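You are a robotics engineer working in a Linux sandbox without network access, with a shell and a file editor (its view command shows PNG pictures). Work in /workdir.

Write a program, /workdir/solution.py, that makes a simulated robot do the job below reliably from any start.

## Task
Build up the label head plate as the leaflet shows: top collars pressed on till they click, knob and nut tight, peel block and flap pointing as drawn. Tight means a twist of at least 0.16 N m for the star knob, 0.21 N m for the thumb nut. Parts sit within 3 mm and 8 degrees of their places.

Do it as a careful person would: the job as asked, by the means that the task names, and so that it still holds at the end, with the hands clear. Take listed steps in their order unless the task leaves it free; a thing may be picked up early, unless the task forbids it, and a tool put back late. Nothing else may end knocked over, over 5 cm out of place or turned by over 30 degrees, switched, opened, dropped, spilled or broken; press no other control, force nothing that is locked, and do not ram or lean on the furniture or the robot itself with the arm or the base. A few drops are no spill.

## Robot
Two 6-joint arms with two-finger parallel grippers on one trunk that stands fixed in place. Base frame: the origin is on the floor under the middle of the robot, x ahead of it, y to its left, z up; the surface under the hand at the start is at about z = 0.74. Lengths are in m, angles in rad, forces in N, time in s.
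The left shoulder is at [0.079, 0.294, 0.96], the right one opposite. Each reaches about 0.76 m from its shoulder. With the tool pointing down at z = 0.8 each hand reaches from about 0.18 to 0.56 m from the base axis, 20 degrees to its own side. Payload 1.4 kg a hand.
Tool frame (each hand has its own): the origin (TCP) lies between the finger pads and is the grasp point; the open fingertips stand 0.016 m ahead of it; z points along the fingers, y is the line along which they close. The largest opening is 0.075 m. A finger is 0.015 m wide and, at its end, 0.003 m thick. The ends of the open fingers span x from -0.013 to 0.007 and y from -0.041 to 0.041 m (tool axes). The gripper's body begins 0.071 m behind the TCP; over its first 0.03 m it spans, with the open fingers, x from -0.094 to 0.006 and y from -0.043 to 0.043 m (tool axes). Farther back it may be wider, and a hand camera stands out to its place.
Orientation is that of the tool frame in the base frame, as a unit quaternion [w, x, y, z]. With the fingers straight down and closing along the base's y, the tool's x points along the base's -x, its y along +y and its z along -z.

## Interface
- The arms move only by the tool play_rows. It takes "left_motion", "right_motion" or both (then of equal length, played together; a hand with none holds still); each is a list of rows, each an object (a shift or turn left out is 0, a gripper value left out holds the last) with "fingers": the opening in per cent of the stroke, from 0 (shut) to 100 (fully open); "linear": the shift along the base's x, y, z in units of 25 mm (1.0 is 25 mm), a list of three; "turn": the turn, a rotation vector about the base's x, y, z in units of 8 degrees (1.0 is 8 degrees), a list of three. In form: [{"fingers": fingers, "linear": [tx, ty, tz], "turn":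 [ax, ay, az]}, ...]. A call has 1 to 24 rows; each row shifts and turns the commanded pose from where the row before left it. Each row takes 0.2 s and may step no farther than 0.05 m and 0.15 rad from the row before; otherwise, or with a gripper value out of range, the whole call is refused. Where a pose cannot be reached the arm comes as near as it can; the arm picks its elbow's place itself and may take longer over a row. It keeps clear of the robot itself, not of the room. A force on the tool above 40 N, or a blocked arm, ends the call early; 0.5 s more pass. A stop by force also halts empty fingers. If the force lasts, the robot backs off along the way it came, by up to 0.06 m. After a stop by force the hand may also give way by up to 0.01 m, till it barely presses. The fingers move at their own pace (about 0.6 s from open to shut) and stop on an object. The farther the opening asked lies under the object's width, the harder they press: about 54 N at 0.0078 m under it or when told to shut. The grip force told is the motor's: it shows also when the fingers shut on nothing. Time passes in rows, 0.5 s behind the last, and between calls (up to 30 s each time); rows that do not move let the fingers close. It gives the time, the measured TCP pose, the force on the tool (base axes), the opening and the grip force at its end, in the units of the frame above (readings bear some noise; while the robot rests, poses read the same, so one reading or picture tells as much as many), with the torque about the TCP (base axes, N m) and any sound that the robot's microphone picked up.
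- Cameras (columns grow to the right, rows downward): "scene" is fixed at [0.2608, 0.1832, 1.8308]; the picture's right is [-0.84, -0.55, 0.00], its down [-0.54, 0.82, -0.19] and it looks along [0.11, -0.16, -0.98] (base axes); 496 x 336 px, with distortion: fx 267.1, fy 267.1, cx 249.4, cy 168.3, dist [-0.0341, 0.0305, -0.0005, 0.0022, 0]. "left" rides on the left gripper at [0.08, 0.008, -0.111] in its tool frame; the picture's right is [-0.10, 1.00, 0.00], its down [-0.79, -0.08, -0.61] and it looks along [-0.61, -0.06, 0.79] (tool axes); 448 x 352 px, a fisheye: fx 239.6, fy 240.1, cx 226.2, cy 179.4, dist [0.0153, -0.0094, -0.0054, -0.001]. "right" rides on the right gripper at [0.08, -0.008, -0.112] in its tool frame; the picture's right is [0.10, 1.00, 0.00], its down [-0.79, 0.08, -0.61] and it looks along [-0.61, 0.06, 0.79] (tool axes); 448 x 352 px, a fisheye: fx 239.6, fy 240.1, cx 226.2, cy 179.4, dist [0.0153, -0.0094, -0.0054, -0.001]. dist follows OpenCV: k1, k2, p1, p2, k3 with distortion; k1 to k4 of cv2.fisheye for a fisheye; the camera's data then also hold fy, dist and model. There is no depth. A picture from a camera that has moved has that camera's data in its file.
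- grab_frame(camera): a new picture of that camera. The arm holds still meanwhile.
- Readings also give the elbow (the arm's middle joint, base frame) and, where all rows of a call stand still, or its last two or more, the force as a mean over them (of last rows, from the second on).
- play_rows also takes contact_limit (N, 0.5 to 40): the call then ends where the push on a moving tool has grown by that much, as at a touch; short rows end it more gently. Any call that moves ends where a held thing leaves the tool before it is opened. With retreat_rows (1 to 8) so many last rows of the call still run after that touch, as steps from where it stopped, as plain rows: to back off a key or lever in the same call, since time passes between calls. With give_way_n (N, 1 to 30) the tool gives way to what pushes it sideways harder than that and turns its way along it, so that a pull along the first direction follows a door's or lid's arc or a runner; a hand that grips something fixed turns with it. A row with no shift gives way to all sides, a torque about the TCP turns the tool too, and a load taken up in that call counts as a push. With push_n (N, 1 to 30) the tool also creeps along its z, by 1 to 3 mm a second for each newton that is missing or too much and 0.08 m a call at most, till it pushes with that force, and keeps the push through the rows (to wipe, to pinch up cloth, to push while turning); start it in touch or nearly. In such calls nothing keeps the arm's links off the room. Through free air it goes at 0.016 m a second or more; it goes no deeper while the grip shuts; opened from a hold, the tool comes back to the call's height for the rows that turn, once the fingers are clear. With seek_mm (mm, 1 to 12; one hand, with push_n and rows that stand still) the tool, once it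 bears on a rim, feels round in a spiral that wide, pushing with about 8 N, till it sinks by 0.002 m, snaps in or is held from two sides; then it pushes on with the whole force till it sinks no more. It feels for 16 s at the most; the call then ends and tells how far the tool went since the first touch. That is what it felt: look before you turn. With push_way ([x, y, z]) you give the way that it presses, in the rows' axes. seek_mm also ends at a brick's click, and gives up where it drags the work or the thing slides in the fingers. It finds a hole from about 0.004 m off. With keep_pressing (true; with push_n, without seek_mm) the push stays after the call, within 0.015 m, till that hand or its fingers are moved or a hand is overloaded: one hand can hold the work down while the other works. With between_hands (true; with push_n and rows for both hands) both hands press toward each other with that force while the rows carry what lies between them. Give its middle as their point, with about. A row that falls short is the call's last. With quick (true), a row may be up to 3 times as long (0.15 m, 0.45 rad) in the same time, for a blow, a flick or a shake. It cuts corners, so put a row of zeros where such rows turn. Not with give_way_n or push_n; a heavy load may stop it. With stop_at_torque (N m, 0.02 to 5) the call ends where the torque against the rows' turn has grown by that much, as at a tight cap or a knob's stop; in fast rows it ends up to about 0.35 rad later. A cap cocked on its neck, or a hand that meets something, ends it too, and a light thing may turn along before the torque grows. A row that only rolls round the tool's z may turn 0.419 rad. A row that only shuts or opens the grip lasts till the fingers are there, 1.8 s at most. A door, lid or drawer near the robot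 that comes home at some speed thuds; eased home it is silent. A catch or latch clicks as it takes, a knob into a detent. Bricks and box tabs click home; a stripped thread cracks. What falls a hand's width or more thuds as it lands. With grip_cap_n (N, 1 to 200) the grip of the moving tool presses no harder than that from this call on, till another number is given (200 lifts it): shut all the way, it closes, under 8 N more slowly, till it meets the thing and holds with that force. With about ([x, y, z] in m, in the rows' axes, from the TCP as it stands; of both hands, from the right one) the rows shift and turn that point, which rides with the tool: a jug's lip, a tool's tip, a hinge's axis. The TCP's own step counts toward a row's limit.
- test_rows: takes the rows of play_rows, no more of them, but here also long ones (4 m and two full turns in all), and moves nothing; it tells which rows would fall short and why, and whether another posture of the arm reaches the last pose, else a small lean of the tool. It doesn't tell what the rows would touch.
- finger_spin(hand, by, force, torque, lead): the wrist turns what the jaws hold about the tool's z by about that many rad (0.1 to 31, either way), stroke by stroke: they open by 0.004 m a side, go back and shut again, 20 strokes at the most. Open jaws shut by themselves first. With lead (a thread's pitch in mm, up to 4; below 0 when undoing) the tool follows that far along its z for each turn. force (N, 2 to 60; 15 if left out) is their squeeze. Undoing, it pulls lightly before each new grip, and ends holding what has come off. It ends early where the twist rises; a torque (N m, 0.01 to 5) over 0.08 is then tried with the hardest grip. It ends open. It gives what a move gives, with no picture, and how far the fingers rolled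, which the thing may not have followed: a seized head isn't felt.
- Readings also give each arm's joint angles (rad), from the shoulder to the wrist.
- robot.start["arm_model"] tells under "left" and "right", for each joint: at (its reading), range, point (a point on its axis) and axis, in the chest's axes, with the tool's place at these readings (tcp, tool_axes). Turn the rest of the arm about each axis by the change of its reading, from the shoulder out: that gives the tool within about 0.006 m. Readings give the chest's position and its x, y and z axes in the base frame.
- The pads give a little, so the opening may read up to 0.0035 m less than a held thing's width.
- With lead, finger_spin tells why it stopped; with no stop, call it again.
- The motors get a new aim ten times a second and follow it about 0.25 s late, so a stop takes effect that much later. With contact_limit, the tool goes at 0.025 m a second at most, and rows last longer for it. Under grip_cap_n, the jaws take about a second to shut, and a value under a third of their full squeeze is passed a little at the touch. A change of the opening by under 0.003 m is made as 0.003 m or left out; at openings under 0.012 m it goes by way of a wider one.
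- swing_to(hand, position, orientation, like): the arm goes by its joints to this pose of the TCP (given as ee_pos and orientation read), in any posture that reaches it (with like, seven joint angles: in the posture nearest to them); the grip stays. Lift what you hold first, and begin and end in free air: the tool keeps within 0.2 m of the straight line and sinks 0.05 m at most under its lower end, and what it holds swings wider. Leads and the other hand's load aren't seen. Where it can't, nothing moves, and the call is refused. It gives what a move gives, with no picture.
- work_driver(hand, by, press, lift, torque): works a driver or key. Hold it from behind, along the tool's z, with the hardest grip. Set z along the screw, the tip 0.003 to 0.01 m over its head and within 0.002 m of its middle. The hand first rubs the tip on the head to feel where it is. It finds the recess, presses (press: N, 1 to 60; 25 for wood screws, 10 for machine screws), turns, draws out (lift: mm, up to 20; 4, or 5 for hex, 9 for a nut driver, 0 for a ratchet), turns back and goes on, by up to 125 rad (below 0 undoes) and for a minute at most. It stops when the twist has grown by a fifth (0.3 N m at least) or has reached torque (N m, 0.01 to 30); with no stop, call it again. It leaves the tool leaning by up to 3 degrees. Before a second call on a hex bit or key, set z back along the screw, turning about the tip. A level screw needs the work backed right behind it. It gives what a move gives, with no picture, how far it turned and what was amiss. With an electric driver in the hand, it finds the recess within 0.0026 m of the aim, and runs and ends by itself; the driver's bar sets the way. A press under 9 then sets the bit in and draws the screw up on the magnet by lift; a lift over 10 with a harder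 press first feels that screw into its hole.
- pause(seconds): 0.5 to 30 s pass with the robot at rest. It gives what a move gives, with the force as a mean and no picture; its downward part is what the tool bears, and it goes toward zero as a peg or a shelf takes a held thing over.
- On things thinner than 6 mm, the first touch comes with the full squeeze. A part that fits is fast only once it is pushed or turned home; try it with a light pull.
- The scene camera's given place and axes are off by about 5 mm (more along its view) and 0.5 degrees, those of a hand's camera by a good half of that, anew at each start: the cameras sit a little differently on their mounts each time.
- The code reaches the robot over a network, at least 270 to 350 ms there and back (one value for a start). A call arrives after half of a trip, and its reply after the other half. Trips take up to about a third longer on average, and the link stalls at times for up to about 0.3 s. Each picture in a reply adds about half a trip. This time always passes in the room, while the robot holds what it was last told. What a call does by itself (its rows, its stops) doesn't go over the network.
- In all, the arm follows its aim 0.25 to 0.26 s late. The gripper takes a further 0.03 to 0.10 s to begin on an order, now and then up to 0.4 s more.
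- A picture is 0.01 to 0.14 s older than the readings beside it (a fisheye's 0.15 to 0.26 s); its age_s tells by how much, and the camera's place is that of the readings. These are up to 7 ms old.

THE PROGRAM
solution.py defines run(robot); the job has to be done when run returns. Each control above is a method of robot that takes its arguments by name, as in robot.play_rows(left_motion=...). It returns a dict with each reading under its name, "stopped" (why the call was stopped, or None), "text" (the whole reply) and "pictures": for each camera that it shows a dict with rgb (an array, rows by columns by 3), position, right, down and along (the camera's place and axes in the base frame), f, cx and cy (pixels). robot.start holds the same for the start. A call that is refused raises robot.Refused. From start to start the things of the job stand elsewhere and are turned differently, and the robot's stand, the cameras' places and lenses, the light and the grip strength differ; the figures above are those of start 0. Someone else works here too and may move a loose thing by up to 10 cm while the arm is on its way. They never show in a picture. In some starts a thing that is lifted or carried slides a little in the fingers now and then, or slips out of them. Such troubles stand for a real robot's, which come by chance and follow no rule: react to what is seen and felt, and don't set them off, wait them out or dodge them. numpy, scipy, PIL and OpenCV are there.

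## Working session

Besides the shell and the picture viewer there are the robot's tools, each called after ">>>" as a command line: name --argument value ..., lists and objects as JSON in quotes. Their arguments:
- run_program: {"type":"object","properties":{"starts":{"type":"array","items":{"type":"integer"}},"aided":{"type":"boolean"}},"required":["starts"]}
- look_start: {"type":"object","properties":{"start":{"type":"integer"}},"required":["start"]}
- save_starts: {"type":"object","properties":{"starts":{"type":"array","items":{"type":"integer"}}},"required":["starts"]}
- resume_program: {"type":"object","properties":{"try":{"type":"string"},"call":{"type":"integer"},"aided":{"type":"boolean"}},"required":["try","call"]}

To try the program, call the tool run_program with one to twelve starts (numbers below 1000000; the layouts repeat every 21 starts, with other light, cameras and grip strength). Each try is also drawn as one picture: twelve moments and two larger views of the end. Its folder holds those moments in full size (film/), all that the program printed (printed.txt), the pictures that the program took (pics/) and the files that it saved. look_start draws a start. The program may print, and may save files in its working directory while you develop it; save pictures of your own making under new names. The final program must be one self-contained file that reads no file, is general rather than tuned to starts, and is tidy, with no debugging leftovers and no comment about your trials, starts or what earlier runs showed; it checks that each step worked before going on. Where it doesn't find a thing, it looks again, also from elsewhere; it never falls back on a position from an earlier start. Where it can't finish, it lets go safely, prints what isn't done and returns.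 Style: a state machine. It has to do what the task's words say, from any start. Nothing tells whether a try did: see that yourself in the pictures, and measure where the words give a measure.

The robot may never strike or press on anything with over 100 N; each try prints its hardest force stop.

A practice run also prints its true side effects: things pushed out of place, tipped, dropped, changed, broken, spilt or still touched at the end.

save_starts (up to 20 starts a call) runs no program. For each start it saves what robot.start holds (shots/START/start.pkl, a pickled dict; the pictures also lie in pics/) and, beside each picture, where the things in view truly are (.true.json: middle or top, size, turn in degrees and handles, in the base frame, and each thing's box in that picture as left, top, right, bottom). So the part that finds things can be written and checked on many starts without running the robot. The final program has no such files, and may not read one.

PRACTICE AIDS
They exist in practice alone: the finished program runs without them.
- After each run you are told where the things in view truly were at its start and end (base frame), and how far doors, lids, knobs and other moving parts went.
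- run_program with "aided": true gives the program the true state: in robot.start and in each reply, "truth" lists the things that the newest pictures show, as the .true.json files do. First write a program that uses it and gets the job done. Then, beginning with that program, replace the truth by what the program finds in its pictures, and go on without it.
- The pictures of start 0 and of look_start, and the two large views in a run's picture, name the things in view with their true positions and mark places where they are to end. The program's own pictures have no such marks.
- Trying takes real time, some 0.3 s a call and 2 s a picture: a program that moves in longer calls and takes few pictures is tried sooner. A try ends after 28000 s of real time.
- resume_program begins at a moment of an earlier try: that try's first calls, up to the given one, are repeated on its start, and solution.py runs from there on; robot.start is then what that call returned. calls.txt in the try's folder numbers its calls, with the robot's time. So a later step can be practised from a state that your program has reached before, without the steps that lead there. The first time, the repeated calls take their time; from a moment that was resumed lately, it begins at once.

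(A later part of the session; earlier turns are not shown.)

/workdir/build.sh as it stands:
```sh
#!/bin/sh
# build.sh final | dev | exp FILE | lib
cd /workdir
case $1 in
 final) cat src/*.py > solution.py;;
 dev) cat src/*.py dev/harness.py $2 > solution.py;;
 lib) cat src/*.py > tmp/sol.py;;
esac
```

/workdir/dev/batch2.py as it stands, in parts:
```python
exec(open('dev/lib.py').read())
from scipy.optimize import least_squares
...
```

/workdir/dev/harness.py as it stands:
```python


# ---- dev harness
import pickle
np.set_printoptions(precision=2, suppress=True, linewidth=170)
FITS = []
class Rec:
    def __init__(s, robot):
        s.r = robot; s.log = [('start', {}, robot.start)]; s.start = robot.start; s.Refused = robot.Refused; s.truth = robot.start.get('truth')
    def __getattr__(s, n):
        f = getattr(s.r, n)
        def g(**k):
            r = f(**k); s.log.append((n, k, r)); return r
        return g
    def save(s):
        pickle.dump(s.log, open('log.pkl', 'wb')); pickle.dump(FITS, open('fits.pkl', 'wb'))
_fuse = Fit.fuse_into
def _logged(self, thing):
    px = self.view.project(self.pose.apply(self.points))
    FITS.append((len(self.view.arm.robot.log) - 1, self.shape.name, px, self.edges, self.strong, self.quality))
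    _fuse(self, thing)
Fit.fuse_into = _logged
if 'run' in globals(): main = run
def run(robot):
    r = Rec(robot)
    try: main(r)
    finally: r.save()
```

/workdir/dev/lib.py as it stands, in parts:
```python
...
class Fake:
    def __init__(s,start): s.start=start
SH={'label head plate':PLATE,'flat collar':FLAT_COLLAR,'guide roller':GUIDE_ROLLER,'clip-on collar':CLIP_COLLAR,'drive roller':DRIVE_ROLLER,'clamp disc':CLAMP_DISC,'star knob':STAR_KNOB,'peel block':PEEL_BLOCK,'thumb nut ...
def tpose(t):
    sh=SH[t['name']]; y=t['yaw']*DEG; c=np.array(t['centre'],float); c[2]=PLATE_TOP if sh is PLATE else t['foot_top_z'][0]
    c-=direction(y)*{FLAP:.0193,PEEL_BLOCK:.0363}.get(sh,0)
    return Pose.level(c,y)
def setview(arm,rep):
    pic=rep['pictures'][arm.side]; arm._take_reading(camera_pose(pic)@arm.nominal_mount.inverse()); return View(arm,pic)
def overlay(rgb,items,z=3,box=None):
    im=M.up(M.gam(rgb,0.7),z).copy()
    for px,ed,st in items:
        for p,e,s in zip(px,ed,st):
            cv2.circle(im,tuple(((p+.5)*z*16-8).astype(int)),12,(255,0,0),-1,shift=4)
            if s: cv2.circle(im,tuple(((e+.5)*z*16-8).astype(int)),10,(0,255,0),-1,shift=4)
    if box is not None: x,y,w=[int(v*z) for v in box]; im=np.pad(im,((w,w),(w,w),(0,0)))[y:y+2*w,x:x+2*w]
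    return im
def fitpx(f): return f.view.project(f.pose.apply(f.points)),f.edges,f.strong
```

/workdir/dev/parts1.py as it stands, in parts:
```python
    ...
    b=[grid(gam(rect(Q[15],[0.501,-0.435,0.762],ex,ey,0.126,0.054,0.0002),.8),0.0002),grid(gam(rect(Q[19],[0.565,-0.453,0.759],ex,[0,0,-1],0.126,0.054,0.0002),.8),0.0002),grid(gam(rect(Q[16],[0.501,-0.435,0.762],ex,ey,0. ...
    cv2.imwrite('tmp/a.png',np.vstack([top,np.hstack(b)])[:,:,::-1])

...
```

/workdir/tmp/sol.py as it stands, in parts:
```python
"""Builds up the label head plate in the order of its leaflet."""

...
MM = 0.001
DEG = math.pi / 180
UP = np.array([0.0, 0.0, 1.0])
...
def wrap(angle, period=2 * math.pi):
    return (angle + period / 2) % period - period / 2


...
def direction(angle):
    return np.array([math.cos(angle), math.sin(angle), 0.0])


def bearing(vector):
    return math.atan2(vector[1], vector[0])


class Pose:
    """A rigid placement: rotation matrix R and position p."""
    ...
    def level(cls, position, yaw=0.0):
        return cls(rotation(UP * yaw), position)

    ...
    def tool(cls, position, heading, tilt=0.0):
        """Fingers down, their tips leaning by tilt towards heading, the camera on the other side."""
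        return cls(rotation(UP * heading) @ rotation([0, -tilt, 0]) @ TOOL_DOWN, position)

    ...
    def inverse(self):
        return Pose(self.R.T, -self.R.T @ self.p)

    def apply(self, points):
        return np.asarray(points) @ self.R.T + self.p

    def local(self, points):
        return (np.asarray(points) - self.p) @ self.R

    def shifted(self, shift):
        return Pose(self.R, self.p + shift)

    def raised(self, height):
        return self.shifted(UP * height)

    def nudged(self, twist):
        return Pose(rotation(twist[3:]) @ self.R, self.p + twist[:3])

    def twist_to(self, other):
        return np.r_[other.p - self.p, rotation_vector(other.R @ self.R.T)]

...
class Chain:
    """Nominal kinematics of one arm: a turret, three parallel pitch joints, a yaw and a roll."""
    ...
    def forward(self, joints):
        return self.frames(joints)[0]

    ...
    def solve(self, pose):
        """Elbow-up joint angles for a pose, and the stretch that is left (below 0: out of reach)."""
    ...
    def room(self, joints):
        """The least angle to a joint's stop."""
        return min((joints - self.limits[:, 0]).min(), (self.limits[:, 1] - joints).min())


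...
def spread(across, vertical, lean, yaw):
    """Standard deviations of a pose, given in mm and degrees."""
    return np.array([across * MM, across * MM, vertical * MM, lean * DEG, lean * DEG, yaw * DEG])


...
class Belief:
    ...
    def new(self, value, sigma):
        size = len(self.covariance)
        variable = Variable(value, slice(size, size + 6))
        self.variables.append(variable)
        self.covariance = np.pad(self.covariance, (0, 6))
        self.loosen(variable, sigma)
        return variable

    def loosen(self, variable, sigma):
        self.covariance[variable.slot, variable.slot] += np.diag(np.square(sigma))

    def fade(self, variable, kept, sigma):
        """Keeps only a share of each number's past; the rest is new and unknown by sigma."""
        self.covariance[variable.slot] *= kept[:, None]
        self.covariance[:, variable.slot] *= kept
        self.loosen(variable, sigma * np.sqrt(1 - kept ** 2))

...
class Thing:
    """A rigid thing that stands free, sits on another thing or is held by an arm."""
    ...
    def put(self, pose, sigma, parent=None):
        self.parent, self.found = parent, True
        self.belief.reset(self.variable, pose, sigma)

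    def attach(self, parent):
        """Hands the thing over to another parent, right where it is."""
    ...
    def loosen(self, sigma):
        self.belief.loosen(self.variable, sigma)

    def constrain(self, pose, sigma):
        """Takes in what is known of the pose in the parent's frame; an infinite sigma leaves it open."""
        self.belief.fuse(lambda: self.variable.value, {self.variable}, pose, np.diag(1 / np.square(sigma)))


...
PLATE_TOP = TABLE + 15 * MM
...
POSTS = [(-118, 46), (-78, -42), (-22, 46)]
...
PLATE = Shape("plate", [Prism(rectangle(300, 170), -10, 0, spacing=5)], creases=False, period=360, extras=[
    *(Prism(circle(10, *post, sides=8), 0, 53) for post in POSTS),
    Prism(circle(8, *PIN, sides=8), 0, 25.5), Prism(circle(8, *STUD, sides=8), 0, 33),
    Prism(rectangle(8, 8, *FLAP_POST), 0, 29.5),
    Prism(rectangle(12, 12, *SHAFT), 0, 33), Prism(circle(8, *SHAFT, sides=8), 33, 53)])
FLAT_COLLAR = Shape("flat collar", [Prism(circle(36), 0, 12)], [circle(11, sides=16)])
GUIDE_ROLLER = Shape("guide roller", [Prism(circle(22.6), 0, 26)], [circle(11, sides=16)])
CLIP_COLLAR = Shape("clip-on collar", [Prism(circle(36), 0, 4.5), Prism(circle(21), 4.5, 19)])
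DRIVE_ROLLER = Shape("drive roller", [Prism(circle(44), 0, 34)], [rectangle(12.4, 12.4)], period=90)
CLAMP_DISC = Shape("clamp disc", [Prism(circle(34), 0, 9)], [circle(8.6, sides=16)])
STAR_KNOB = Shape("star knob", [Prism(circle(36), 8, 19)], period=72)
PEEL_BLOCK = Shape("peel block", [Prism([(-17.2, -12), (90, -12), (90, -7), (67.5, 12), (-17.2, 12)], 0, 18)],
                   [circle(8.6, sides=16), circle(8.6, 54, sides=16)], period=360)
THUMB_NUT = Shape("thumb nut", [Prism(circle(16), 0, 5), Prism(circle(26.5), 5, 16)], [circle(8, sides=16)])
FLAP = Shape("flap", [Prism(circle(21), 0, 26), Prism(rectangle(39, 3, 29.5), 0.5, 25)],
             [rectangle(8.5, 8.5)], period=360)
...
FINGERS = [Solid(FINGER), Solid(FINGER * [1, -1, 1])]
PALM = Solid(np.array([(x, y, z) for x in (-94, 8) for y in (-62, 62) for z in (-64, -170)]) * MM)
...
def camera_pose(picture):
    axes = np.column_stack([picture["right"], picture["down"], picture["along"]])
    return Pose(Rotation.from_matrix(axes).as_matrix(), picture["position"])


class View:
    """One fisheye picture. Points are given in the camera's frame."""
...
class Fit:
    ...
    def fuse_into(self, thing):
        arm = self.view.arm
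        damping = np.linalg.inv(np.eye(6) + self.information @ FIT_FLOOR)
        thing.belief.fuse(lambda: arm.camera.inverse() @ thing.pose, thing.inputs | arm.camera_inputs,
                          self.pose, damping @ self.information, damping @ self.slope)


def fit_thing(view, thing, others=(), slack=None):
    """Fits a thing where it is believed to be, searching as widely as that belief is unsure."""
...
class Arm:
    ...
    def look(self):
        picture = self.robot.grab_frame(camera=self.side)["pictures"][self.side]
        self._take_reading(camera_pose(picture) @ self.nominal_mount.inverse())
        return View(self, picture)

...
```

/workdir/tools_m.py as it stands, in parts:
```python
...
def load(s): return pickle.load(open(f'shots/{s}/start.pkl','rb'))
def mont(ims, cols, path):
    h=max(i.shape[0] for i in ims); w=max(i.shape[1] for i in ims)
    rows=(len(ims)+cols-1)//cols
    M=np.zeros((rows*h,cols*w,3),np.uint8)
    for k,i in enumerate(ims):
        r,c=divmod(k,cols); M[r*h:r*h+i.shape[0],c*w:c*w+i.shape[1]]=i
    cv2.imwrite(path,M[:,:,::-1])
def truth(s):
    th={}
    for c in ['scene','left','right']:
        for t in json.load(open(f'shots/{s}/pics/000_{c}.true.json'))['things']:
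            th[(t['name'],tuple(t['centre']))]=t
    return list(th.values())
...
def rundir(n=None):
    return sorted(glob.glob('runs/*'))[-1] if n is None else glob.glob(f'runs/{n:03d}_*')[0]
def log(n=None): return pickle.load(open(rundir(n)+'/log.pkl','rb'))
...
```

```bash
cd /workdir
cat > src/50_arm.py <<'E'


# ----------------------------------------------------------------------------------------------
# Arms: true poses in, rows out
# ----------------------------------------------------------------------------------------------

STROKE = 0.075
ROW_SHIFT, ROW_TURN = 0.025, 8 * DEG
JOINT_OFFSET = np.array([0.6, 0.8, 0.8, 3.0, 3.0, 3.0]) * DEG
JOINT_PLAY = np.array([0.13, 0.1, 0.12, 0.22, 0.16, 0.16]) * DEG
DITHER = np.array([(3, 3, 3), (-2.5, -2.5, -2.5), (2, 2, -2), (-1.5, -1.5, 1.5), (1, 1, 1),
                   (-0.5, -0.5, -0.5), (0, 0, 0)]) * MM


def eased(course, step=0.028):
    """Poses along course(0..1), one for each row, that start and end gently."""
    samples = [course(share) for share in np.linspace(0, 1, 9)]
    twists = np.array([a.twist_to(b) for a, b in zip(samples, samples[1:])])
    rows = 8 * max(np.linalg.norm(twists[:, :3], axis=1).max() / step,
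                   np.linalg.norm(twists[:, 3:], axis=1).max() / 0.085)
    shares = np.linspace(0, 1, math.ceil(rows + min(1.0, 5 * rows) + 1e-6) + 1)[1:]
    return [course(share) for share in shares ** 2 * (3 - 2 * shares)]


def line(start, goal, step=0.028):
    twist = start.twist_to(goal)
    return eased(lambda share: start.nudged(twist * share), step)


class Arm:
    def __init__(self, robot, side, belief):
        self.robot, self.side, self.belief = robot, side, belief
        start = robot.start
        chest = Pose(np.array(start["chest axes"]).T, start["chest position"])
        self.chain = Chain(start["arm_model"][side], chest)
        self.stand = belief.new(Pose.level(np.zeros(3)), spread(14, 6, 0.3, 0))
        self.offsets = belief.new(np.zeros(6), JOINT_OFFSET)
        self.play = belief.new(np.zeros(6), JOINT_PLAY)
        self.joints = self.chain.zero
        self._read(start)
        self.nominal_mount = self.reading.inverse() @ camera_pose(start["pictures"][side])
        self.mount = belief.new(self.nominal_mount, spread(3, 3, 0.3, 0.3))
        self.inputs = {self.stand, self.offsets, self.play}
        self.camera_inputs = self.inputs | {self.mount}

    def _read(self, reply):
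        w, x, y, z = reply[self.side + "_orientation"]
        self._take_reading(Pose(Rotation.from_quat([x, y, z, w]).as_matrix(), reply[self.side + "_ee_pos"]))
        self.gap = reply[self.side + "_finger_gap"]
        self.force = np.array(reply.get(self.side + "_mean force", reply[self.side + "_ft_force"]))
        return reply

    def _take_reading(self, reading):
        joints, _ = self.chain.solve(reading)
        kept = np.exp(-np.maximum(np.abs(joints - self.joints) / DEG - 0.15, 0.0) / 3)
        self.play.value = self.play.value * kept
        self.belief.fade(self.play, kept, JOINT_PLAY)
        self.reading, self.joints = reading, joints

    @property
    def pose(self):
        """Where the tool truly is."""
        return self.pose_at(self.joints)

    @property
    def camera(self):
        return self.pose @ self.mount.value

    @property
    def base(self):
        return self.stand.value.apply(self.chain.base) * [1, 1, 0]

    def pose_at(self, joints):
        return self.stand.value @ self.chain.forward(joints + self.offsets.value + self.play.value)

    def joints_for(self, pose):
        return self.chain.solve(self.stand.value.inverse() @ pose)[0] - self.offsets.value - self.play.value

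    def reaches(self, pose, spare=10 * MM):
        joints, stretch = self.chain.solve(self.stand.value.inverse() @ pose)
        joints -= self.offsets.value
        return (stretch > spare and self.chain.room(joints) > 3 * DEG
                and self.chain.solve(self.chain.forward(joints))[1] > spare)

    def hand_solids(self, tool, gap=None):
        half = tool.R[:, 1] * (self.gap if gap is None else gap) / 2
        return [(FINGERS[0], tool.shifted(half)), (FINGERS[1], tool.shifted(-half)), (PALM, tool)]

    def look(self):
        """A picture taken after the arm has come to rest."""
        for _ in range(4):
            before = self.reading
            picture = self.robot.grab_frame(camera=self.side)["pictures"][self.side]
            self._take_reading(camera_pose(picture) @ self.nominal_mount.inverse())
            if np.linalg.norm(self.reading.p - before.p) < 0.45 * MM:
                break
        return View(self, picture)

    def call(self, control, **arguments):
        return self._read(getattr(self.robot, control)(**arguments))

    def play_twists(self, twists, gap=None, **options):
        rows = [{"linear": (twist[:3] / ROW_SHIFT).tolist(), "turn": (twist[3:] / ROW_TURN).tolist()}
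                for twist in twists]
        if gap is not None:
            rows[0]["fingers"] = float(np.clip(100 * gap / STROKE, 0, 100))
        for first in range(0, len(rows), 24):
            reply = self.call("play_rows", **{self.side + "_motion": rows[first:first + 24]}, **options)
            if reply["stopped"]:
                break
        return reply

    def follow(self, poses, gap=None, **options):
        """One row to each of the true poses."""
        aims = [self.chain.forward(joints) for joints in (self.joints, *map(self.joints_for, poses))]
        return self.play_twists([a.twist_to(b) for a, b in zip(aims, aims[1:])], gap, **options)

    def arc(self, start, goal):
        """A way by the joints that never sinks under the straight one."""
        first, last = self.joints_for(start), self.joints_for(goal)

        def course(share):
            pose = self.pose_at(first + (last - first) * share)
            return pose.raised(max(0.0, start.p[2] + (goal.p[2] - start.p[2]) * share - pose.p[2]))

        return eased(course)

    def slide(self, goal, step=0.028, gap=None, **options):
        return self.follow(line(self.pose, goal, step), gap, **options)

    def travel(self, goal, height, gap=None):
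        """Straight up to the given height of the tool, across, and down to the goal."""
        start = self.pose
        lifted, above = (pose.raised(max(0.0, height - pose.p[2])) for pose in (start, goal))
        return self.follow(line(start, lifted) + self.arc(lifted, above) + line(above, goal) + [goal], gap)

    def settle(self, goal, tolerance, tries=3):
        """Comes to rest on the goal, shaking off the joints' friction."""
        for _ in range(tries):
            self.follow(line(self.pose, goal)[:-1] + [goal.shifted(shift) for shift in DITHER])
            if np.linalg.norm(self.pose.p - goal.p) < tolerance:
                break

    def set_gap(self, gap, **options):
        return self.play_twists([np.zeros(6)] * 2, gap, **options)
E
cat > dev/t_ekf.py <<'E'
exec(open('dev/lib.py').read())
def runlog(n,st,parts=True,verbose=True):
  L=M.log(n); B=Belief(); r=Fake(L[0][2]); arms={s:Arm(r,s,B) for s in('left','right')}
  things=[]
  for t in M.truth(st):
    if t['name'] in SH:
        th=Thing(SH[t['name']],B); th.put(tpose(t),spread(1,.5,.1,.5) if th.shape is PLATE else spread(1,1,.1,5)); th.t=tpose(t); things.append(th)
  plate=[t for t in things if t.shape is PLATE][0]
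  ims=[]
  for n,k,rep in L:
    if n!='grab_frame': continue
    a=arms[k['camera']]; v=setview(a,rep); t0=time.time()
    f=fit_thing(v,plate); items=[]
    s='%s n%d q%.2f d%.1f'%(a.side,f.count,f.quality,np.linalg.norm(f.pose.p-(a.camera.inverse()@plate.pose).p)*1e3)
    if f.quality>0.85 and f.count>50: f.fuse_into(plate); a.ok=getattr(a,'ok',0)+1
    if f.count>=12: items.append(fitpx(f))
    for th in things:
        if th is plate or getattr(a,'ok',0)<2 or not parts: continue
        f=fit_thing(v,th,[o for o in things if o is not th and np.linalg.norm(o.pose.p-th.pose.p)<.1])
        if f.share>.5:
            s+=' %s:%.2f'%(th.shape.name[:5],f.quality); items.append(fitpx(f))
            if f.quality>.7: f.fuse_into(th)
    if verbose: print(s)
    ims.append(overlay(rep['pictures'][a.side]['rgb'],items,2))
  for a in arms.values(): print(a.offsets.value/DEG,a.stand.value.apply(a.chain.base)*1e3-a.chain.base*1e3,a.nominal_mount.twist_to(a.mount.value)*[1e3,1e3,1e3,57,57,57])
  if parts:
    for th in things: print(th.shape.name,th.t.twist_to(th.pose)[[0,1,2,5]]*[1e3,1e3,1e3,57])
  return ims
ims=runlog(12,0)
M.mont([ims[i] for i in(2,5,10,13)],2,'tmp/a.png')
E
python3 dev/t_ekf.py
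```

```text
right n68 q1.00 d43.4
right n0 q0.00 d0.0
right n101 q0.99 d9.3 drive:0.98 clamp:0.86 peel :0.85 flap:0.78 star :0.40 thumb:0.84
right n115 q0.99 d3.7 drive:0.98 clamp:0.77 peel :0.93 flap:0.76 clip-:0.64 clip-:0.64 star :0.59
right n30 q1.00 d4.3 clamp:0.89 peel :0.91 flap:0.79 star :0.58 thumb:0.73
right n155 q0.99 d4.6 flat :0.77 guide:0.67 flat :0.78 guide:0.63 flat :0.88 guide:0.59 drive:0.97 clamp:0.86 peel :0.86 flap:0.83 clip-:0.65 thumb:0.67
right n143 q1.00 d1.1 flat :0.82 guide:0.66 flat :0.82 guide:0.78 guide:0.79 clip-:0.69 clip-:0.77 clip-:0.74
right n120 q1.00 d1.3 drive:0.98
left n97 q1.00 d10.6
left n49 q0.98 d9.1
left n124 q0.99 d11.1 flat :0.88 guide:0.91 guide:0.93 guide:0.97 clip-:0.78 clip-:0.80 clip-:0.87
left n110 q1.00 d2.7 flat :0.84 guide:0.91 flat :0.81 guide:0.83 peel :0.86 flap:0.76 clip-:0.78 clip-:0.76
left n23 q1.00 d2.5 flat :0.90 guide:0.91 flat :0.85 guide:0.91 flat :0.80 guide:0.96 clip-:0.77 clip-:0.80
left n161 q0.99 d3.5 guide:0.97 drive:1.00 clamp:0.82 peel :0.84 clip-:0.78 clip-:0.78 clip-:0.78 star :0.81
left n155 q1.00 d0.7 drive:0.98 clamp:0.77 peel :0.85 flap:0.78 star :0.72
left n122 q1.00 d1.9 guide:0.95 clip-:0.75
[ 0.03  0.86 -0.31  2.94 -0.36  0.25] [13.1   2.33  2.53] [ 2.89 -0.3  -1.51  0.02 -0.09  0.  ]
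[ 0.02  0.83 -0.65 -4.02  0.13 -5.6 ] [-22.38   3.05  13.47] [-0.6  -0.77 -0.42  0.03 -0.04 -0.02]
plate [-0.06 -0.32  0.    0.16]
flat collar [-0.06  1.23 -0.23 -0.61]
guide roller [ 0.48  0.87 -0.55 -4.96]
flat collar [-0.53  1.34  0.46 -0.29]
guide roller [ 0.26  1.45 -0.55 -9.9 ]
flat collar [-1.03  0.9   1.18  0.1 ]
guide roller [-0.18  0.95 -0.21 -8.03]
drive roller [ 0.63 -0.67  0.58 -0.85]
clamp disc [-0.34 -1.48 -0.02 -4.26]
peel block [ 0.18 -1.27 -0.45  0.34]
flap [ 0.59 -1.88 -0.23  1.39]
clip-on collar [ 0.2   1.63 -0.47 -0.07]
clip-on collar [ 0.04  1.1  -0.29 -0.1 ]
clip-on collar [-0.49  0.76  0.52 -0.46]
star knob [-0.76 -2.17  0.33  6.96]
thumb nut [ 1.11 -2.45 -0.43  0.48]
```

```bash
cd /workdir && cat > dev/x_common.py <<'E'
PAD=np.array([0,0,10])*MM
def tpose(t):
    SH={'label head plate':PLATE,'flat collar':FLAT_COLLAR,'guide roller':GUIDE_ROLLER,'clip-on collar':CLIP_COLLAR,'drive roller':DRIVE_ROLLER,'clamp disc':CLAMP_DISC,'star knob':STAR_KNOB,'peel block':PEEL_BLOCK,'thumb nut':THUMB_NUT,'wipe-down flap':FLAP}
    if t['name'] not in SH: return None,None
    sh=SH[t['name']]; y=t['yaw']*DEG; c=np.array(t['centre'],float); c[2]=PLATE_TOP if sh is PLATE else t['foot_top_z'][0]
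    c-=direction(y)*{FLAP:.0193,PEEL_BLOCK:.0363}.get(sh,0)
    return sh,Pose.level(c,y)
U=np.array([1e3,1e3,1e3,57.3,57.3,57.3])
def grip_at(point,heading,tilt):
    t=Pose.tool(point,heading,tilt); return t.shifted(-t.R@PAD)
class X:
    def __init__(s,r):
        s.r=r; s.B=B=Belief(); s.arms={h:Arm(r,h,B) for h in('left','right')}; s.things=[]
        for t in r.start['truth']:
            sh,p=tpose(t)
            if sh: th=Thing(sh,B); th.put(p,spread(1,.5,.1,.5) if sh is PLATE else spread(1.5,1,.1,3)); s.things.append(th)
        s.plate=s.of(PLATE)[0]
    def of(s,sh): return [t for t in s.things if t.shape is sh]
    def near(s,th): return [o for o in s.things if o is not th and (th is s.plate or o is s.plate or np.linalg.norm(o.pose.p-th.pose.p)<.15)]
    def see(s,a,*things,say=False):
        v=a.look(); o=[]
        for th in (s.plate,*things):
            f=fit_thing(v,th,s.near(th)); ok=f.quality>(.8 if th is s.plate else .5)
            p0=th.pose
            if ok: f.fuse_into(th)
            o.append('%s n%d q%.2f%s'%(th.shape.name[:5],f.count,f.quality,'' if ok else '!'))
        if say: print('   see',*o)
        return v
    def park(s,a):
        sg=1 if a.side=='left' else -1
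        a.travel(Pose.tool(a.base+direction(sg*65*DEG)*0.28+UP*0.95,sg*65*DEG),0.92,gap=STROKE)
    def az(s,a,p): return bearing(p-a.base)
    def calibrate(s,a):
        c=s.plate.pose.p; az=s.az(a,c); r=min(np.linalg.norm((c-a.base)[:2])+.03,.47)
        for dr,daz,z,roll,tilt in[(-.03,0,.92,0,8),(-.08,0,.88,0,-10),(0,8,.88,55,5),(0,-8,.88,-55,5),(.03,0,.87,0,20)]:
            g=Pose.tool(a.base+direction(az+daz*DEG)*(r+dr)+UP*z,az+roll*DEG,tilt*DEG)
            if a.reaches(g): a.travel(g,.87); s.see(a,say=True)
    def tilt_for(s,a,pts,head=None):
        for t in range(0,50,5):
            if all(a.reaches(grip_at(p+UP*h,s.az(a,p) if head is None else head,t*DEG)) for p in pts for h in(0,.07)): return t*DEG
    def drag(s,a,post,shift):
        p=s.plate.pose.apply([post[0]*MM,post[1]*MM,.025]); tilt=s.tilt_for(a,[p]); h=s.az(a,p)
        a.travel(grip_at(p+UP*.06,h,tilt),.86,gap=.04); s.see(a,say=True)
        p=s.plate.pose.apply([post[0]*MM,post[1]*MM,.025]); g=grip_at(p,h,tilt)
        a.slide(g,.015); a.settle(g,.002,1); a.set_gap(0); print('grip',a.gap,'tilt',tilt/DEG)
        p0=s.plate.pose; s0=a.pose; goal=g.shifted(shift)
        rep=a.slide(goal,.008); print('drag',rep['stopped'],a.force,'lag',a.pose.twist_to(goal)*U)
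        a.play_twists([goal.twist_to(a.pose)/3]*3); print('relaxed',a.force,'moved',s0.twist_to(a.pose)*U)
        a.set_gap(.04); d=(a.pose.p-s0.p)*[1,1,0]; a.slide(a.pose.raised(.07),.015)
        a.look(); t=[t for t in s.r.log[-1][2]['truth'] if 'plate' in t['name']][0]
        s.plate.put(tpose(t)[1],spread(3,.5,.1,1)); s.see(a,say=True); print('plate',p0.p*1e3,p0.yaw/DEG,'->',s.plate.pose.p*1e3,s.plate.pose.yaw/DEG)
    def pick(s,a,th,hq,width,tilt,head=None,x=0):
        pt=lambda: th.pose.apply([x*MM,0,hq*MM]); h=s.az(a,pt()) if head is None else head
        a.travel(grip_at(pt()+UP*.07,h,tilt),.87,gap=min(STROKE,width*MM+.022)); th.loosen(spread(1,.5,0,1)); s.see(a,th,say=True)
        a.settle(grip_at(pt()+UP*.025,h,tilt),.001,1); s.see(a,th,say=True)
        g=grip_at(pt(),h,tilt); a.slide(g,.01); e=a.pose.twist_to(g)*U
        if np.linalg.norm(e[:3])>1.2: a.settle(g,.001,1)
        print('at grasp',e,a.pose.twist_to(g)*U); s.see(a,th)
        a.set_gap(0); print('gap',a.gap*1e3)
        th.attach(a); v=th.variable.value; print('in hand',v.apply([x*MM,0,hq*MM])*1e3,np.array(v.R[:,2]))
        th.loosen(np.array([.5*MM,3*MM,.5*MM,1*DEG,.7*DEG,1*DEG]))
        c=v.apply([x*MM,0,hq*MM]); th.constrain(v.shifted([0,-c[1],0]),np.array([np.inf,.3*MM,np.inf,np.inf,np.inf,np.inf]))
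        s.see(a,th,say=True); a.slide(a.pose.raised(.05),.015); s.see(a,th,say=True)
        v=th.variable.value; print('in hand',v.apply([x*MM,0,hq*MM])*1e3,np.array(v.R[:,2]))
        return tilt
    def tool_for(s,a,th,post,z,head=None,yaw=None,off=(0,0)):
        """tool pose which puts the held part upright over the post"""
        g=th.variable.value; p=s.plate.pose.apply([post[0]*MM,post[1]*MM,z*MM])+[off[0]*MM,off[1]*MM,0]
        T=Pose.level(p,0)@g.inverse()
        if yaw is None: yaw=(s.az(a,p) if head is None else head)+math.pi/2-bearing(T.R[:,1])
        return Pose.level(p,yaw)@g.inverse()
    def rel(s,a,th,post): 
        q=s.plate.pose.inverse()@th.pose; d=q.p-[post[0]*MM,post[1]*MM,0]
        return np.r_[s.plate.pose.R@d*1e3,q.lean/DEG,wrap(q.yaw)/DEG]
    def hover(s,a,th,post,top,**k):
        a.travel(s.tool_for(a,th,post,max(top+20,65),**k),.87); s.see(a,th,say=True)
        for i in range(3):
            a.settle(s.tool_for(a,th,post,top+6,**k),.0004,1); s.see(a,th,say=i==0); e=s.rel(a,th,post); print('  hover',e)
            if np.hypot(*(e[:2]-k.get('off',(0,0))))<.45: break
    def let_go(s,a,th,width):
        a.set_gap(min(STROKE,width*MM+.012)); th.attach(s.plate); a.slide(a.pose.raised(.07),.015)
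    def truth(s,a,name):
        a.look(); T=s.r.log[-1][2]['truth']; P=[tpose(t)[1] for t in T if 'plate' in t['name']][0]
        print('  truth',[(np.round(P.local(t['centre'])*1e3).tolist(),t['tilt'],round(wrap(t['yaw']*DEG-P.yaw)/DEG)) for t in T if name in t['name'] and np.abs(P.local(t['centre'])[:2]/[.15,.085]).max()<1],P.p*1e3,round(P.yaw/DEG))
E
cat > dev/e_x.py <<'E'
def main(r):
    s=X(r); L,R=s.arms['left'],s.arms['right']
    s.park(L); s.calibrate(R); s.park(R); s.calibrate(L)
    s.drag(L,POSTS[1],np.array([-.19,-.02,0]))
    s.calibrate(L)
    a=L; th=s.of(FLAT_COLLAR)[0]; post=POSTS[0]
    s.pick(a,th,7.5,36,0)
    for off in[(0,0),(1,0),(-1,0),(0,1),(0,-1),(2,0),(-2,0),(0,2),(0,-2)]:
        s.hover(a,th,post,53,off=off)
        g=s.tool_for(a,th,post,53+1.5,off=off); a.slide(g,.004); e1=s.rel(a,th,post)
        rep=a.slide(g.raised(-.010),.003); print('OFF',off,e1,'->',s.rel(a,th,post),a.force,rep['stopped'])
        a.slide(a.pose.raised(.025),.01)
    for off in[(3,0),(0,-3)]:
        s.hover(a,th,post,53,off=off); a.slide(s.tool_for(a,th,post,53+1.5,off=off),.004)
        rep=a.play_twists([np.zeros(6)]*2,push_n=6,seek_mm=5); print('SEEK',off,s.rel(a,th,post),rep['stopped'],rep['t']-r.log[-2][2]['t'],[l for l in rep['text'].split('\n') if not l.startswith(('left','right','chest','t:'))])
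        a.slide(s.tool_for(a,th,post,70),.01)
    s.hover(a,th,post,53); a.slide(s.tool_for(a,th,post,0),.006); print(s.rel(a,th,post)); s.let_go(a,th,36); s.truth(a,'flat')
E
cat dev/x_common.py dev/e_x.py > tmp/e.py; ./build.sh dev tmp/e.py; python3 -c "import solution"
```

```text
(no output)
```

>>> run_program --starts '[0]' --aided true

```text
start 0: the program ran to its end; ended at 386 s after 233 calls; force stops 0; side effects: none; picture: runs/015_start0/film.png
truly, at the start (base frame, m): label head plate middle [0.523, 0.032, 0.774], turned -94.0 degrees; flat collar middle [0.472, 0.449, 0.75], turned -114.0 degrees; guide roller middle [0.534, 0.421, 0.757], turned -114.0 degrees; flat collar middle [0.445, 0.388, 0.75], turned -114.0 degrees; guide roller middle [0.507, 0.36, 0.757], turned -114.0 degrees; flat collar middle [0.418, 0.328, 0.75], turned -114.0 degrees; guide roller middle [0.48, 0.3, 0.757], turned -114.0 degrees; drive roller middle [0.523, -0.222, 0.761], turned -99.0 degrees; clamp disc middle [0.513, -0.287, 0.748], turned -99.0 degrees; peel block middle [0.585, -0.268, 0.753], turned -99.0 degrees; wipe-down flap middle [0.651, -0.269, 0.757], turned -99.0 degrees; clip-on collar middle [0.596, 0.392, 0.753], turned -24.0 degrees; clip-on collar middle [0.569, 0.332, 0.753], turned -24.0 degrees; clip-on collar middle [0.542, 0.272, 0.753], turned -24.0 degrees; star knob middle [0.503, -0.348, 0.753], turned -9.0 degrees; thumb nut middle [0.632, -0.373, 0.752], turned -9.0 degrees
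truly, at the end (base frame, m): label head plate middle [0.43, 0.027, 0.774], turned -60.0 degrees; flat collar middle [0.41, 0.152, 0.761], turned -159.0 degrees; guide roller middle [0.534, 0.42, 0.757], turned -114.0 degrees; flat collar middle [0.445, 0.388, 0.75], turned -114.0 degrees; guide roller middle [0.507, 0.36, 0.757], turned -114.0 degrees; flat collar middle [0.418, 0.328, 0.75], turned -114.0 degrees; guide roller middle [0.48, 0.3, 0.757], turned -114.0 degrees; drive roller middle [0.523, -0.222, 0.761], turned -99.0 degrees; clamp disc middle [0.513, -0.287, 0.748], turned -99.0 degrees; peel block middle [0.585, -0.268, 0.753], turned -99.0 degrees; wipe-down flap middle [0.651, -0.269, 0.757], turned -99.0 degrees; clip-on collar middle [0.596, 0.392, 0.753], turned -24.0 degrees; clip-on collar middle [0.569, 0.332, 0.753], turned -24.0 degrees; clip-on collar middle [0.542, 0.272, 0.753], turned -24.0 degrees; star knob middle [0.503, -0.348, 0.753], turned -9.0 degrees; thumb nut middle [0.632, -0.373, 0.752], turned -9.0 degrees
  0.15 -98.39]
  hover [  0.03  -1.17  59.92   0.16 -98.47]
OFF (0, -1) [ -0.25   0.16  54.71   0.46 -98.27] -> [  1.28  -1.19  49.77   0.67 -98.52] [-3.7  1.9  1.5] None
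   see plate n128 q1.00 flat  n70 q0.96
   see plate n115 q1.00 flat  n70 q0.96
  hover [  1.52   1.1   56.34   0.1  -97.85]
  hover [  1.28  -2.42  59.69   0.28 -98.27]
  hover [  0.81   1.95  56.22   0.22 -98.12]
OFF (2, 0) [  3.33  -0.79  57.94   0.46 -98.31] -> [  4.76  -0.92  51.13   0.64 -98.2 ] [0.8 0.1 3.9] None
   see plate n126 q1.00 flat  n70 q0.96
   see plate n120 q1.00 flat  n70 q0.93
  hover [ -4.97   0.51  55.46   0.12 -98.69]
  hover [ -0.3    0.14  59.4    0.11 -98.15]
  hover [ -3.84   0.15  56.05   0.21 -98.44]
OFF (-2, 0) [ -2.01  -0.28  56.66   0.07 -98.4 ] -> [ -0.63  -1.33  50.9    0.61 -98.41] [ 1.9 -0.8  5.6] None
   see plate n122 q1.00 flat  n70 q0.94
   see plate n115 q1.00 flat  n70 q0.96
  hover [ -2.23   3.77  56.88   0.1  -97.81]
  hover [  2.91   0.54  60.84   0.38 -97.8 ]
  hover [ -1.39   2.99  56.52   0.23 -97.92]
OFF (0, 2) [  1.05   1.75  57.29   0.38 -97.89] -> [  1.6    1.97  51.64   0.74 -98.13] [ 7.7 -3.6  3.1] None
   see plate n124 q1.00 flat  n70 q0.94
   see plate n118 q1.00 flat  n70 q0.94
  hover [ -0.85  -1.47  58.04   0.09 -98.48]
  hover [  0.67  -2.58  58.43   0.2  -98.68]
  hover [ -0.17  -2.23  58.16   0.05 -98.66]
OFF (0, -2) [  0.63  -1.67  56.81   0.22 -98.63] -> [  1.86  -1.42  49.87   0.67 -98.3 ] [ 1.4 -0.2  2.9] None
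   see plate n125 q1.00 flat  n70 q0.94
   see plate n116 q1.00 flat  n70 q0.96
  hover [  2.7    1.56  57.03   0.04 -97.99]
  hover [  3.29   0.65  58.87   0.04 -97.9 ]
  hover [  2.92  -0.79  58.6    0.12 -98.33]
SEEK (3, 0) [  4.96   0.65  49.82   3.17 -98.14] None 18.19999999999999 ['the left tool went since the first touch: [-0.0006, 0.0001, 0.0001]']
   see plate n120 q1.00 flat  n70 q0.91
   see plate n120 q1.00 flat  n70 q0.93
  hover [ -1.3   -3.48  56.79   0.28 -98.89]
  hover [  1.45  -2.54  57.86   0.16 -98.76]
  hover [ -1.47  -3.21  56.72   0.14 -98.82]
SEEK (0, -3) [  1.9   -3.43  50.16   3.89 -98.54] None 18.100000000000023 ['the left tool went since the first touch: [-0.0005, 0.0001, 0.0]']
   see plate n117 q1.00 flat  n70 q0.94
   see plate n117 q1.00 flat  n70 q0.94
  hover [ -1.54   0.49  56.3    0.2  -98.01]
  hover [ -0.39   0.25  57.87   0.27 -98.04]
  hover [  0.66  -0.26  59.55   0.22 -98.49]
[  1.01  -0.23   2.3    0.83 -98.39]
  truth [([-118.0, 45.0, 6.0], 0, -99)] [430.  27. 755.] -60
```

```bash
cd /workdir && grep -v "   see plate n1[12]" runs/015_start0/printed.txt | head -60
```

```text
   see plate n146 q1.00
   see plate n103 q1.00
   see plate n170 q1.00
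   see plate n152 q1.00
   see plate n152 q1.00
   see plate n62 q1.00
   see plate n140 q1.00
   see plate n109 q1.00
   see plate n136 q1.00
   see plate n141 q1.00
grip 0.0097 tilt 0.0
drag None [ 8.1 -2.2 -4.6] lag [-47.16  19.7    4.49   4.26   9.24  -1.03]
relaxed [-4.2  4.7 -1.4] moved [-135.99  -40.1    -0.83   -3.81  -10.57    1.16]
   see plate n146 q1.00
plate [523.01  31.95 755.02] -93.83601576734948 -> [428.94  25.57 754.95] -59.98053494153933
   see plate n103 q1.00
   see plate n107 q1.00
   see plate n98 q0.99
   see plate n0 q0.00! flat  n104 q0.89
   see plate n0 q0.00! flat  n104 q0.97
at grasp [-2.51 -1.45 -5.09 -0.21  0.62 -0.12] [ 0.38 -1.65  2.2   0.11  0.12 -0.23]
gap 34.0
in hand [-1.21 -1.05  7.82] [ 0.01  0.   -1.  ]
   see plate n0 q0.00! flat  n70 q0.96
   see plate n0 q0.00! flat  n70 q0.96
in hand [-1.63 -0.06  8.28] [ 0.03 -0.   -1.  ]
  hover [ -1.13  -1.34  55.7    0.15 -98.25]
  hover [  1.5   -0.31  58.03   0.34 -98.23]
  hover [ -1.31   0.47  57.15   0.23 -97.74]
OFF (0, 0) [ -0.37   0.35  56.79   0.1  -97.97] -> [  1.45  -0.22  47.19   0.05 -97.97] [0.2 0.  0.7] None
  hover [  0.04  -0.94  56.51   0.05 -98.  ]
  hover [ -0.18   1.32  57.13   0.3  -98.07]
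  hover [  2.15   0.73  58.22   0.16 -98.37]
OFF (1, 0) [  1.91   0.31  56.08   0.28 -97.87] -> [  0.57  -0.55  46.86   0.36 -97.98] [1.  0.3 0.7] None
  hover [ -0.34  -0.8   61.11   0.41 -98.3 ]
  hover [ -2.27   0.58  58.15   0.13 -98.45]
  hover [  0.81  -0.43  60.01   0.34 -98.32]
OFF (-1, 0) [ -0.67  -0.99  56.1    0.42 -98.37] -> [ -0.88   0.95  51.65   0.07 -98.23] [ 2.1 -2.   4.9] None
  hover [ -0.9    1.57  56.17   0.08 -97.87]
  hover [ -0.82   1.83  57.87   0.1  -98.26]
  hover [ -0.82   1.5   57.4    0.1  -98.21]
OFF (0, 1) [  0.5    0.9   58.02   0.18 -98.27] -> [  1.4    0.21  47.13   0.63 -97.93] [-0.2 -0.4  0.8] None
  hover [  0.74  -1.37  56.81   0.37 -98.57]
  hover [ -1.27  -0.87  56.45   0.15 -98.39]
  hover [  0.03  -1.17  59.92   0.16 -98.47]
OFF (0, -1) [ -0.25   0.16  54.71   0.46 -98.27] -> [  1.28  -1.19  49.77   0.67 -98.52] [-3.7  1.9  1.5] None
  hover [  1.52   1.1   56.34   0.1  -97.85]
  hover [  1.28  -2.42  59.69   0.28 -98.27]
  hover [  0.81   1.95  56.22   0.22 -98.12]
OFF (2, 0) [  3.33  -0.79  57.94   0.46 -98.31] -> [  4.76  -0.92  51.13   0.64 -98.2 ] [0.8 0.1 3.9] None
  hover [ -4.97   0.51  55.46   0.12 -98.69]
  hover [ -0.3    0.14  59.4    0.11 -98.15]
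  hover [ -3.84   0.15  56.05   0.21 -98.44]
OFF (-2, 0) [ -2.01  -0.28  56.66   0.07 -98.4 ] -> [ -0.63  -1.33  50.9    0.61 -98.41] [ 1.9 -0.8  5.6] None
  hover [ -2.23   3.77  56.88   0.1  -97.81]
  hover [  2.91   0.54  60.84   0.38 -97.8 ]
  hover [ -1.39   2.99  56.52   0.23 -97.92]
OFF (0, 2) [  1.05   1.75  57.29   0.38 -97.89] -> [  1.6    1.97  51.64   0.74 -98.13] [ 7.7 -3.6  3.1] None
  hover [ -0.85  -1.47  58.04   0.09 -98.48]
  hover [  0.67  -2.58  58.43   0.2  -98.68]
```

```bash
cd /workdir
cat > dev/e_x.py <<'E'
def main(r):
    B=Belief(); a=Arm(r,'left',B); aim=a.reading; out=[]
    def go(poses):
        nonlocal aim
        tw=[p.twist_to(q) for p,q in zip([aim]+poses,poses)]; aim=poses[-1]; return a.play_twists(tw)
    g=Pose.tool(a.base+direction(-20*DEG)*.40+UP*.87,-20*DEG,0); go(line(aim,g)); q0=a.chain.solve(g)[0]
    def rec(tag,q,rep): out.append((tag,q-q0,a.joints-q0,rep['t'],a.force))
    for k in range(6): rec('wait',q0,go([aim]))
    for j in range(6):
        q=q0.copy()
        for s in [1]*7+[-1]*14+[1]*7:
            q=q.copy(); q[j]+=s*(.12 if j<3 else .2)*DEG; rec(j,q,go([a.chain.forward(q)]))
    for k in range(3):
        q=q0+np.array([1,1,1,1,1,1])*DEG*(-1)**k
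        rec('step',q,go([a.chain.forward(q)]))
        for k in range(4): rec('w',q,go([aim]))
        rec('p',q,a.call('pause',seconds=5))
    pickle.dump(out,open('out.pkl','wb'))
E
./build.sh dev dev/e_x.py; python3 -c "import solution"
```

```text
(no output)
```

>>> run_program --starts '[0]'

```text
start 0: the program ran to its end; ended at 220 s after 193 calls; force stops 0; side effects: none; picture: runs/016_start0/film.png
truly, at the start (base frame, m): label head plate middle [0.523, 0.032, 0.774], turned -94.0 degrees; flat collar middle [0.472, 0.449, 0.75], turned -114.0 degrees; guide roller middle [0.534, 0.421, 0.757], turned -114.0 degrees; flat collar middle [0.445, 0.388, 0.75], turned -114.0 degrees; guide roller middle [0.507, 0.36, 0.757], turned -114.0 degrees; flat collar middle [0.418, 0.328, 0.75], turned -114.0 degrees; guide roller middle [0.48, 0.3, 0.757], turned -114.0 degrees; drive roller middle [0.523, -0.222, 0.761], turned -99.0 degrees; clamp disc middle [0.513, -0.287, 0.748], turned -99.0 degrees; peel block middle [0.585, -0.268, 0.753], turned -99.0 degrees; wipe-down flap middle [0.651, -0.269, 0.757], turned -99.0 degrees; clip-on collar middle [0.596, 0.392, 0.753], turned -24.0 degrees; clip-on collar middle [0.569, 0.332, 0.753], turned -24.0 degrees; clip-on collar middle [0.542, 0.272, 0.753], turned -24.0 degrees; star knob middle [0.503, -0.348, 0.753], turned -9.0 degrees; thumb nut middle [0.632, -0.373, 0.752], turned -9.0 degrees
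truly, at the end (base frame, m): label head plate middle [0.523, 0.032, 0.774], turned -94.0 degrees; flat collar middle [0.472, 0.449, 0.75], turned -114.0 degrees; guide roller middle [0.534, 0.421, 0.757], turned -114.0 degrees; flat collar middle [0.445, 0.388, 0.75], turned -114.0 degrees; guide roller middle [0.507, 0.36, 0.757], turned -114.0 degrees; flat collar middle [0.418, 0.328, 0.75], turned -114.0 degrees; guide roller middle [0.48, 0.3, 0.757], turned -114.0 degrees; drive roller middle [0.523, -0.222, 0.761], turned -99.0 degrees; clamp disc middle [0.513, -0.287, 0.748], turned -99.0 degrees; peel block middle [0.585, -0.268, 0.753], turned -99.0 degrees; wipe-down flap middle [0.651, -0.269, 0.757], turned -99.0 degrees; clip-on collar middle [0.596, 0.392, 0.753], turned -24.0 degrees; clip-on collar middle [0.569, 0.332, 0.753], turned -24.0 degrees; clip-on collar middle [0.542, 0.272, 0.753], turned -24.0 degrees; star knob middle [0.503, -0.348, 0.753], turned -9.0 degrees; thumb nut middle [0.632, -0.373, 0.752], turned -9.0 degrees
```

```bash
cd /workdir && python3 - <<'E'
exec(open('dev/lib.py').read())
o=pickle.load(open(M.rundir()+'/out.pkl','rb'))
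for t,c,q,tt,f in o:
    if isinstance(t,str): print(t,tt,c[0]/DEG,(q-c)/DEG,f)
for j in range(6):
    R=[x for x in o if x[0]==j]
    print(j,'cmd',np.array([x[1][j] for x in R])/DEG); print('  got',np.array([x[2][j] for x in R])/DEG); print('  others range',np.ptp([x[2] for x in R],axis=0)/DEG)
E
```

```text
wait 2.9 0.0 [-0.21 -0.25  0.31 -0.31 -0.07  0.45] [-2.52  1.29  0.09]
wait 4.0 0.0 [-0.21 -0.25  0.31 -0.31 -0.07  0.45] [-2.43  1.   -0.31]
wait 5.0 0.0 [-0.21 -0.25  0.31 -0.31 -0.07  0.45] [-2.52  1.56 -0.27]
wait 6.1 0.0 [-0.2  -0.24  0.3  -0.3  -0.07  0.46] [-2.26  0.99  0.18]
wait 7.1 0.0 [-0.2  -0.24  0.3  -0.3  -0.07  0.46] [-2.26  1.11  0.13]
wait 8.1 0.0 [-0.2  -0.24  0.3  -0.3  -0.07  0.46] [-2.34  1.14 -0.39]
step 187.7 1.0000000000000013 [-0.09 -0.41 -0.04 -0.27 -0.04  0.  ] [ 4.  -2.   0.3]
w 188.8 1.0000000000000013 [-0.07 -0.31 -0.09 -0.22 -0.18  0.03] [-1.49  0.94  0.53]
w 189.8 1.0000000000000013 [-0.06 -0.3  -0.09 -0.24 -0.18  0.04] [-1.14  0.06 -0.16]
w 190.8 1.0000000000000013 [-0.05 -0.32 -0.05 -0.25 -0.18  0.04] [-1.09  0.29  0.35]
w 191.9 1.0000000000000013 [-0.05 -0.32 -0.05 -0.25 -0.18  0.04] [-0.95  0.5   0.58]
p 197.7 1.0000000000000013 [-0.05 -0.34  0.01 -0.29 -0.18  0.05] [-0.68  0.56  0.33]
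step 198.7 -1.0000000000000013 [0.23 0.31 0.49 0.02 0.43 0.32] [ 4.7 -1.5 -0.8]
w 199.8 -1.0000000000000013 [0.16 0.28 0.39 0.02 0.33 0.25] [-0.12 -0.35 -1.2 ]
w 200.9 -1.0000000000000013 [0.16 0.28 0.39 0.02 0.33 0.25] [ 0.32 -0.48 -1.14]
w 201.9 -1.0000000000000013 [ 0.13  0.13  0.6  -0.17  0.23  0.22] [ 0.33 -0.5  -0.83]
w 203.0 -1.0000000000000013 [ 0.12  0.16  0.56 -0.16  0.23  0.21] [ 0.14 -0.52 -0.58]
p 208.9 -1.0000000000000013 [ 0.11  0.19  0.43 -0.06  0.23  0.21] [ 0.16 -0.36 -0.91]
step 209.9 1.0000000000000013 [-0.03 -0.46 -0.33  0.01 -0.38 -0.06] [ 7.7 -2.7  0.5]
w 210.9 1.0000000000000013 [ 0.   -0.51 -0.1   0.08 -0.31 -0.02] [0.31 0.37 0.76]
w 212.0 1.0000000000000013 [ 0.01 -0.53 -0.06  0.06 -0.31 -0.01] [0.54 0.   0.46]
w 213.0 1.0000000000000013 [ 0.01 -0.53 -0.06  0.06 -0.31 -0.01] [0.22 0.2  0.86]
w 214.1 1.0000000000000013 [ 0.01 -0.53 -0.05  0.04 -0.31 -0.01] [ 0.33 -0.11  0.88]
p 219.9 1.0000000000000013 [ 0.02 -0.57  0.05 -0.01 -0.31 -0.  ] [0.25 0.09 0.61]
0 cmd [ 0.12  0.24  0.36  0.48  0.6   0.72  0.84  0.72  0.6   0.48  0.36  0.24  0.12  0.   -0.12 -0.24 -0.36 -0.48 -0.6  -0.72 -0.84 -0.72 -0.6  -0.48 -0.36 -0.24 -0.12  0.  ]
  got [-0.18  0.08  0.02  0.33  0.34  0.37  0.67  0.38  0.59  0.57  0.52  0.31  0.35  0.28  0.19  0.04 -0.24 -0.29 -0.4  -0.59 -0.57 -0.58 -0.57 -0.42 -0.36 -0.3  -0.2  -0.19]
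  others range [1.26 0.2  0.47 0.32 0.21 0.52]
1 cmd [ 0.12  0.24  0.36  0.48  0.6   0.72  0.84  0.72  0.6   0.48  0.36  0.24  0.12  0.   -0.12 -0.24 -0.36 -0.48 -0.6  -0.72 -0.84 -0.72 -0.6  -0.48 -0.36 -0.24 -0.12  0.  ]
  got [-0.19  0.06  0.09  0.14  0.07  0.16  0.58  0.63  0.64  0.57  0.65  0.51  0.5   0.53  0.45  0.49  0.4   0.1   0.23 -0.07 -0.34 -0.38 -0.34 -0.4  -0.43 -0.43 -0.39 -0.28]
  others range [0.43 1.08 1.46 1.11 0.26 0.15]
2 cmd [ 0.12  0.24  0.36  0.48  0.6   0.72  0.84  0.72  0.6   0.48  0.36  0.24  0.12  0.   -0.12 -0.24 -0.36 -0.48 -0.6  -0.72 -0.84 -0.72 -0.6  -0.48 -0.36 -0.24 -0.12  0.  ]
  got [ 0.53  1.37  1.14  1.12  1.05  1.36  1.42  1.1   0.1   0.43  0.44  0.34  0.07 -0.03 -0.09  0.    0.04 -0.46 -0.64 -0.71 -0.85 -0.94 -0.71 -0.39 -0.19 -0.45 -0.38 -0.03]
  others range [0.32 0.55 2.36 0.98 0.24 0.13]
3 cmd [ 0.2  0.4  0.6  0.8  1.   1.2  1.4  1.2  1.   0.8  0.6  0.4  0.2  0.  -0.2 -0.4 -0.6 -0.8 -1.  -1.2 -1.4 -1.2 -1.  -0.8 -0.6 -0.4 -0.2  0. ]
  got [-0.03  0.01  0.2   0.56  0.49  1.26  1.17  1.23  0.98  1.15  1.2   0.46  0.47  0.32  0.31  0.25  0.09  0.08 -0.52 -1.12 -1.1  -1.22 -1.13 -0.76 -0.72 -0.73 -0.62 -0.76]
  others range [0.29 0.68 1.73 2.48 0.29 0.17]
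4 cmd [ 0.2  0.4  0.6  0.8  1.   1.2  1.4  1.2  1.   0.8  0.6  0.4  0.2  0.  -0.2 -0.4 -0.6 -0.8 -1.  -1.2 -1.4 -1.2 -1.  -0.8 -0.6 -0.4 -0.2  0. ]
  got [-0.11  0.11  0.13  0.58  0.6   1.08  1.06  1.04  0.94  0.94  0.79  0.79  0.25  0.25  0.23 -0.23 -0.23 -0.66 -0.81 -0.77 -0.77 -0.75 -0.79 -0.79 -0.7  -0.7  -0.32 -0.34]
  others range [0.26 0.22 0.93 0.96 1.89 0.23]
5 cmd [ 0.2  0.4  0.6  0.8  1.   1.2  1.4  1.2  1.   0.8  0.6  0.4  0.2  0.  -0.2 -0.4 -0.6 -0.8 -1.  -1.2 -1.4 -1.2 -1.  -0.8 -0.6 -0.4 -0.2 -0. ]
  got [ 0.01  0.01  0.28  0.34  0.55  1.01  1.32  1.21  1.16  0.97  0.97  0.65  0.58  0.35  0.14 -0.08 -0.33 -0.48 -0.7  -0.86 -1.08 -0.98 -0.96 -0.95 -0.68 -0.7  -0.31 -0.35]
  others range [0.32 0.19 0.66 0.45 0.25 2.4 ]
```

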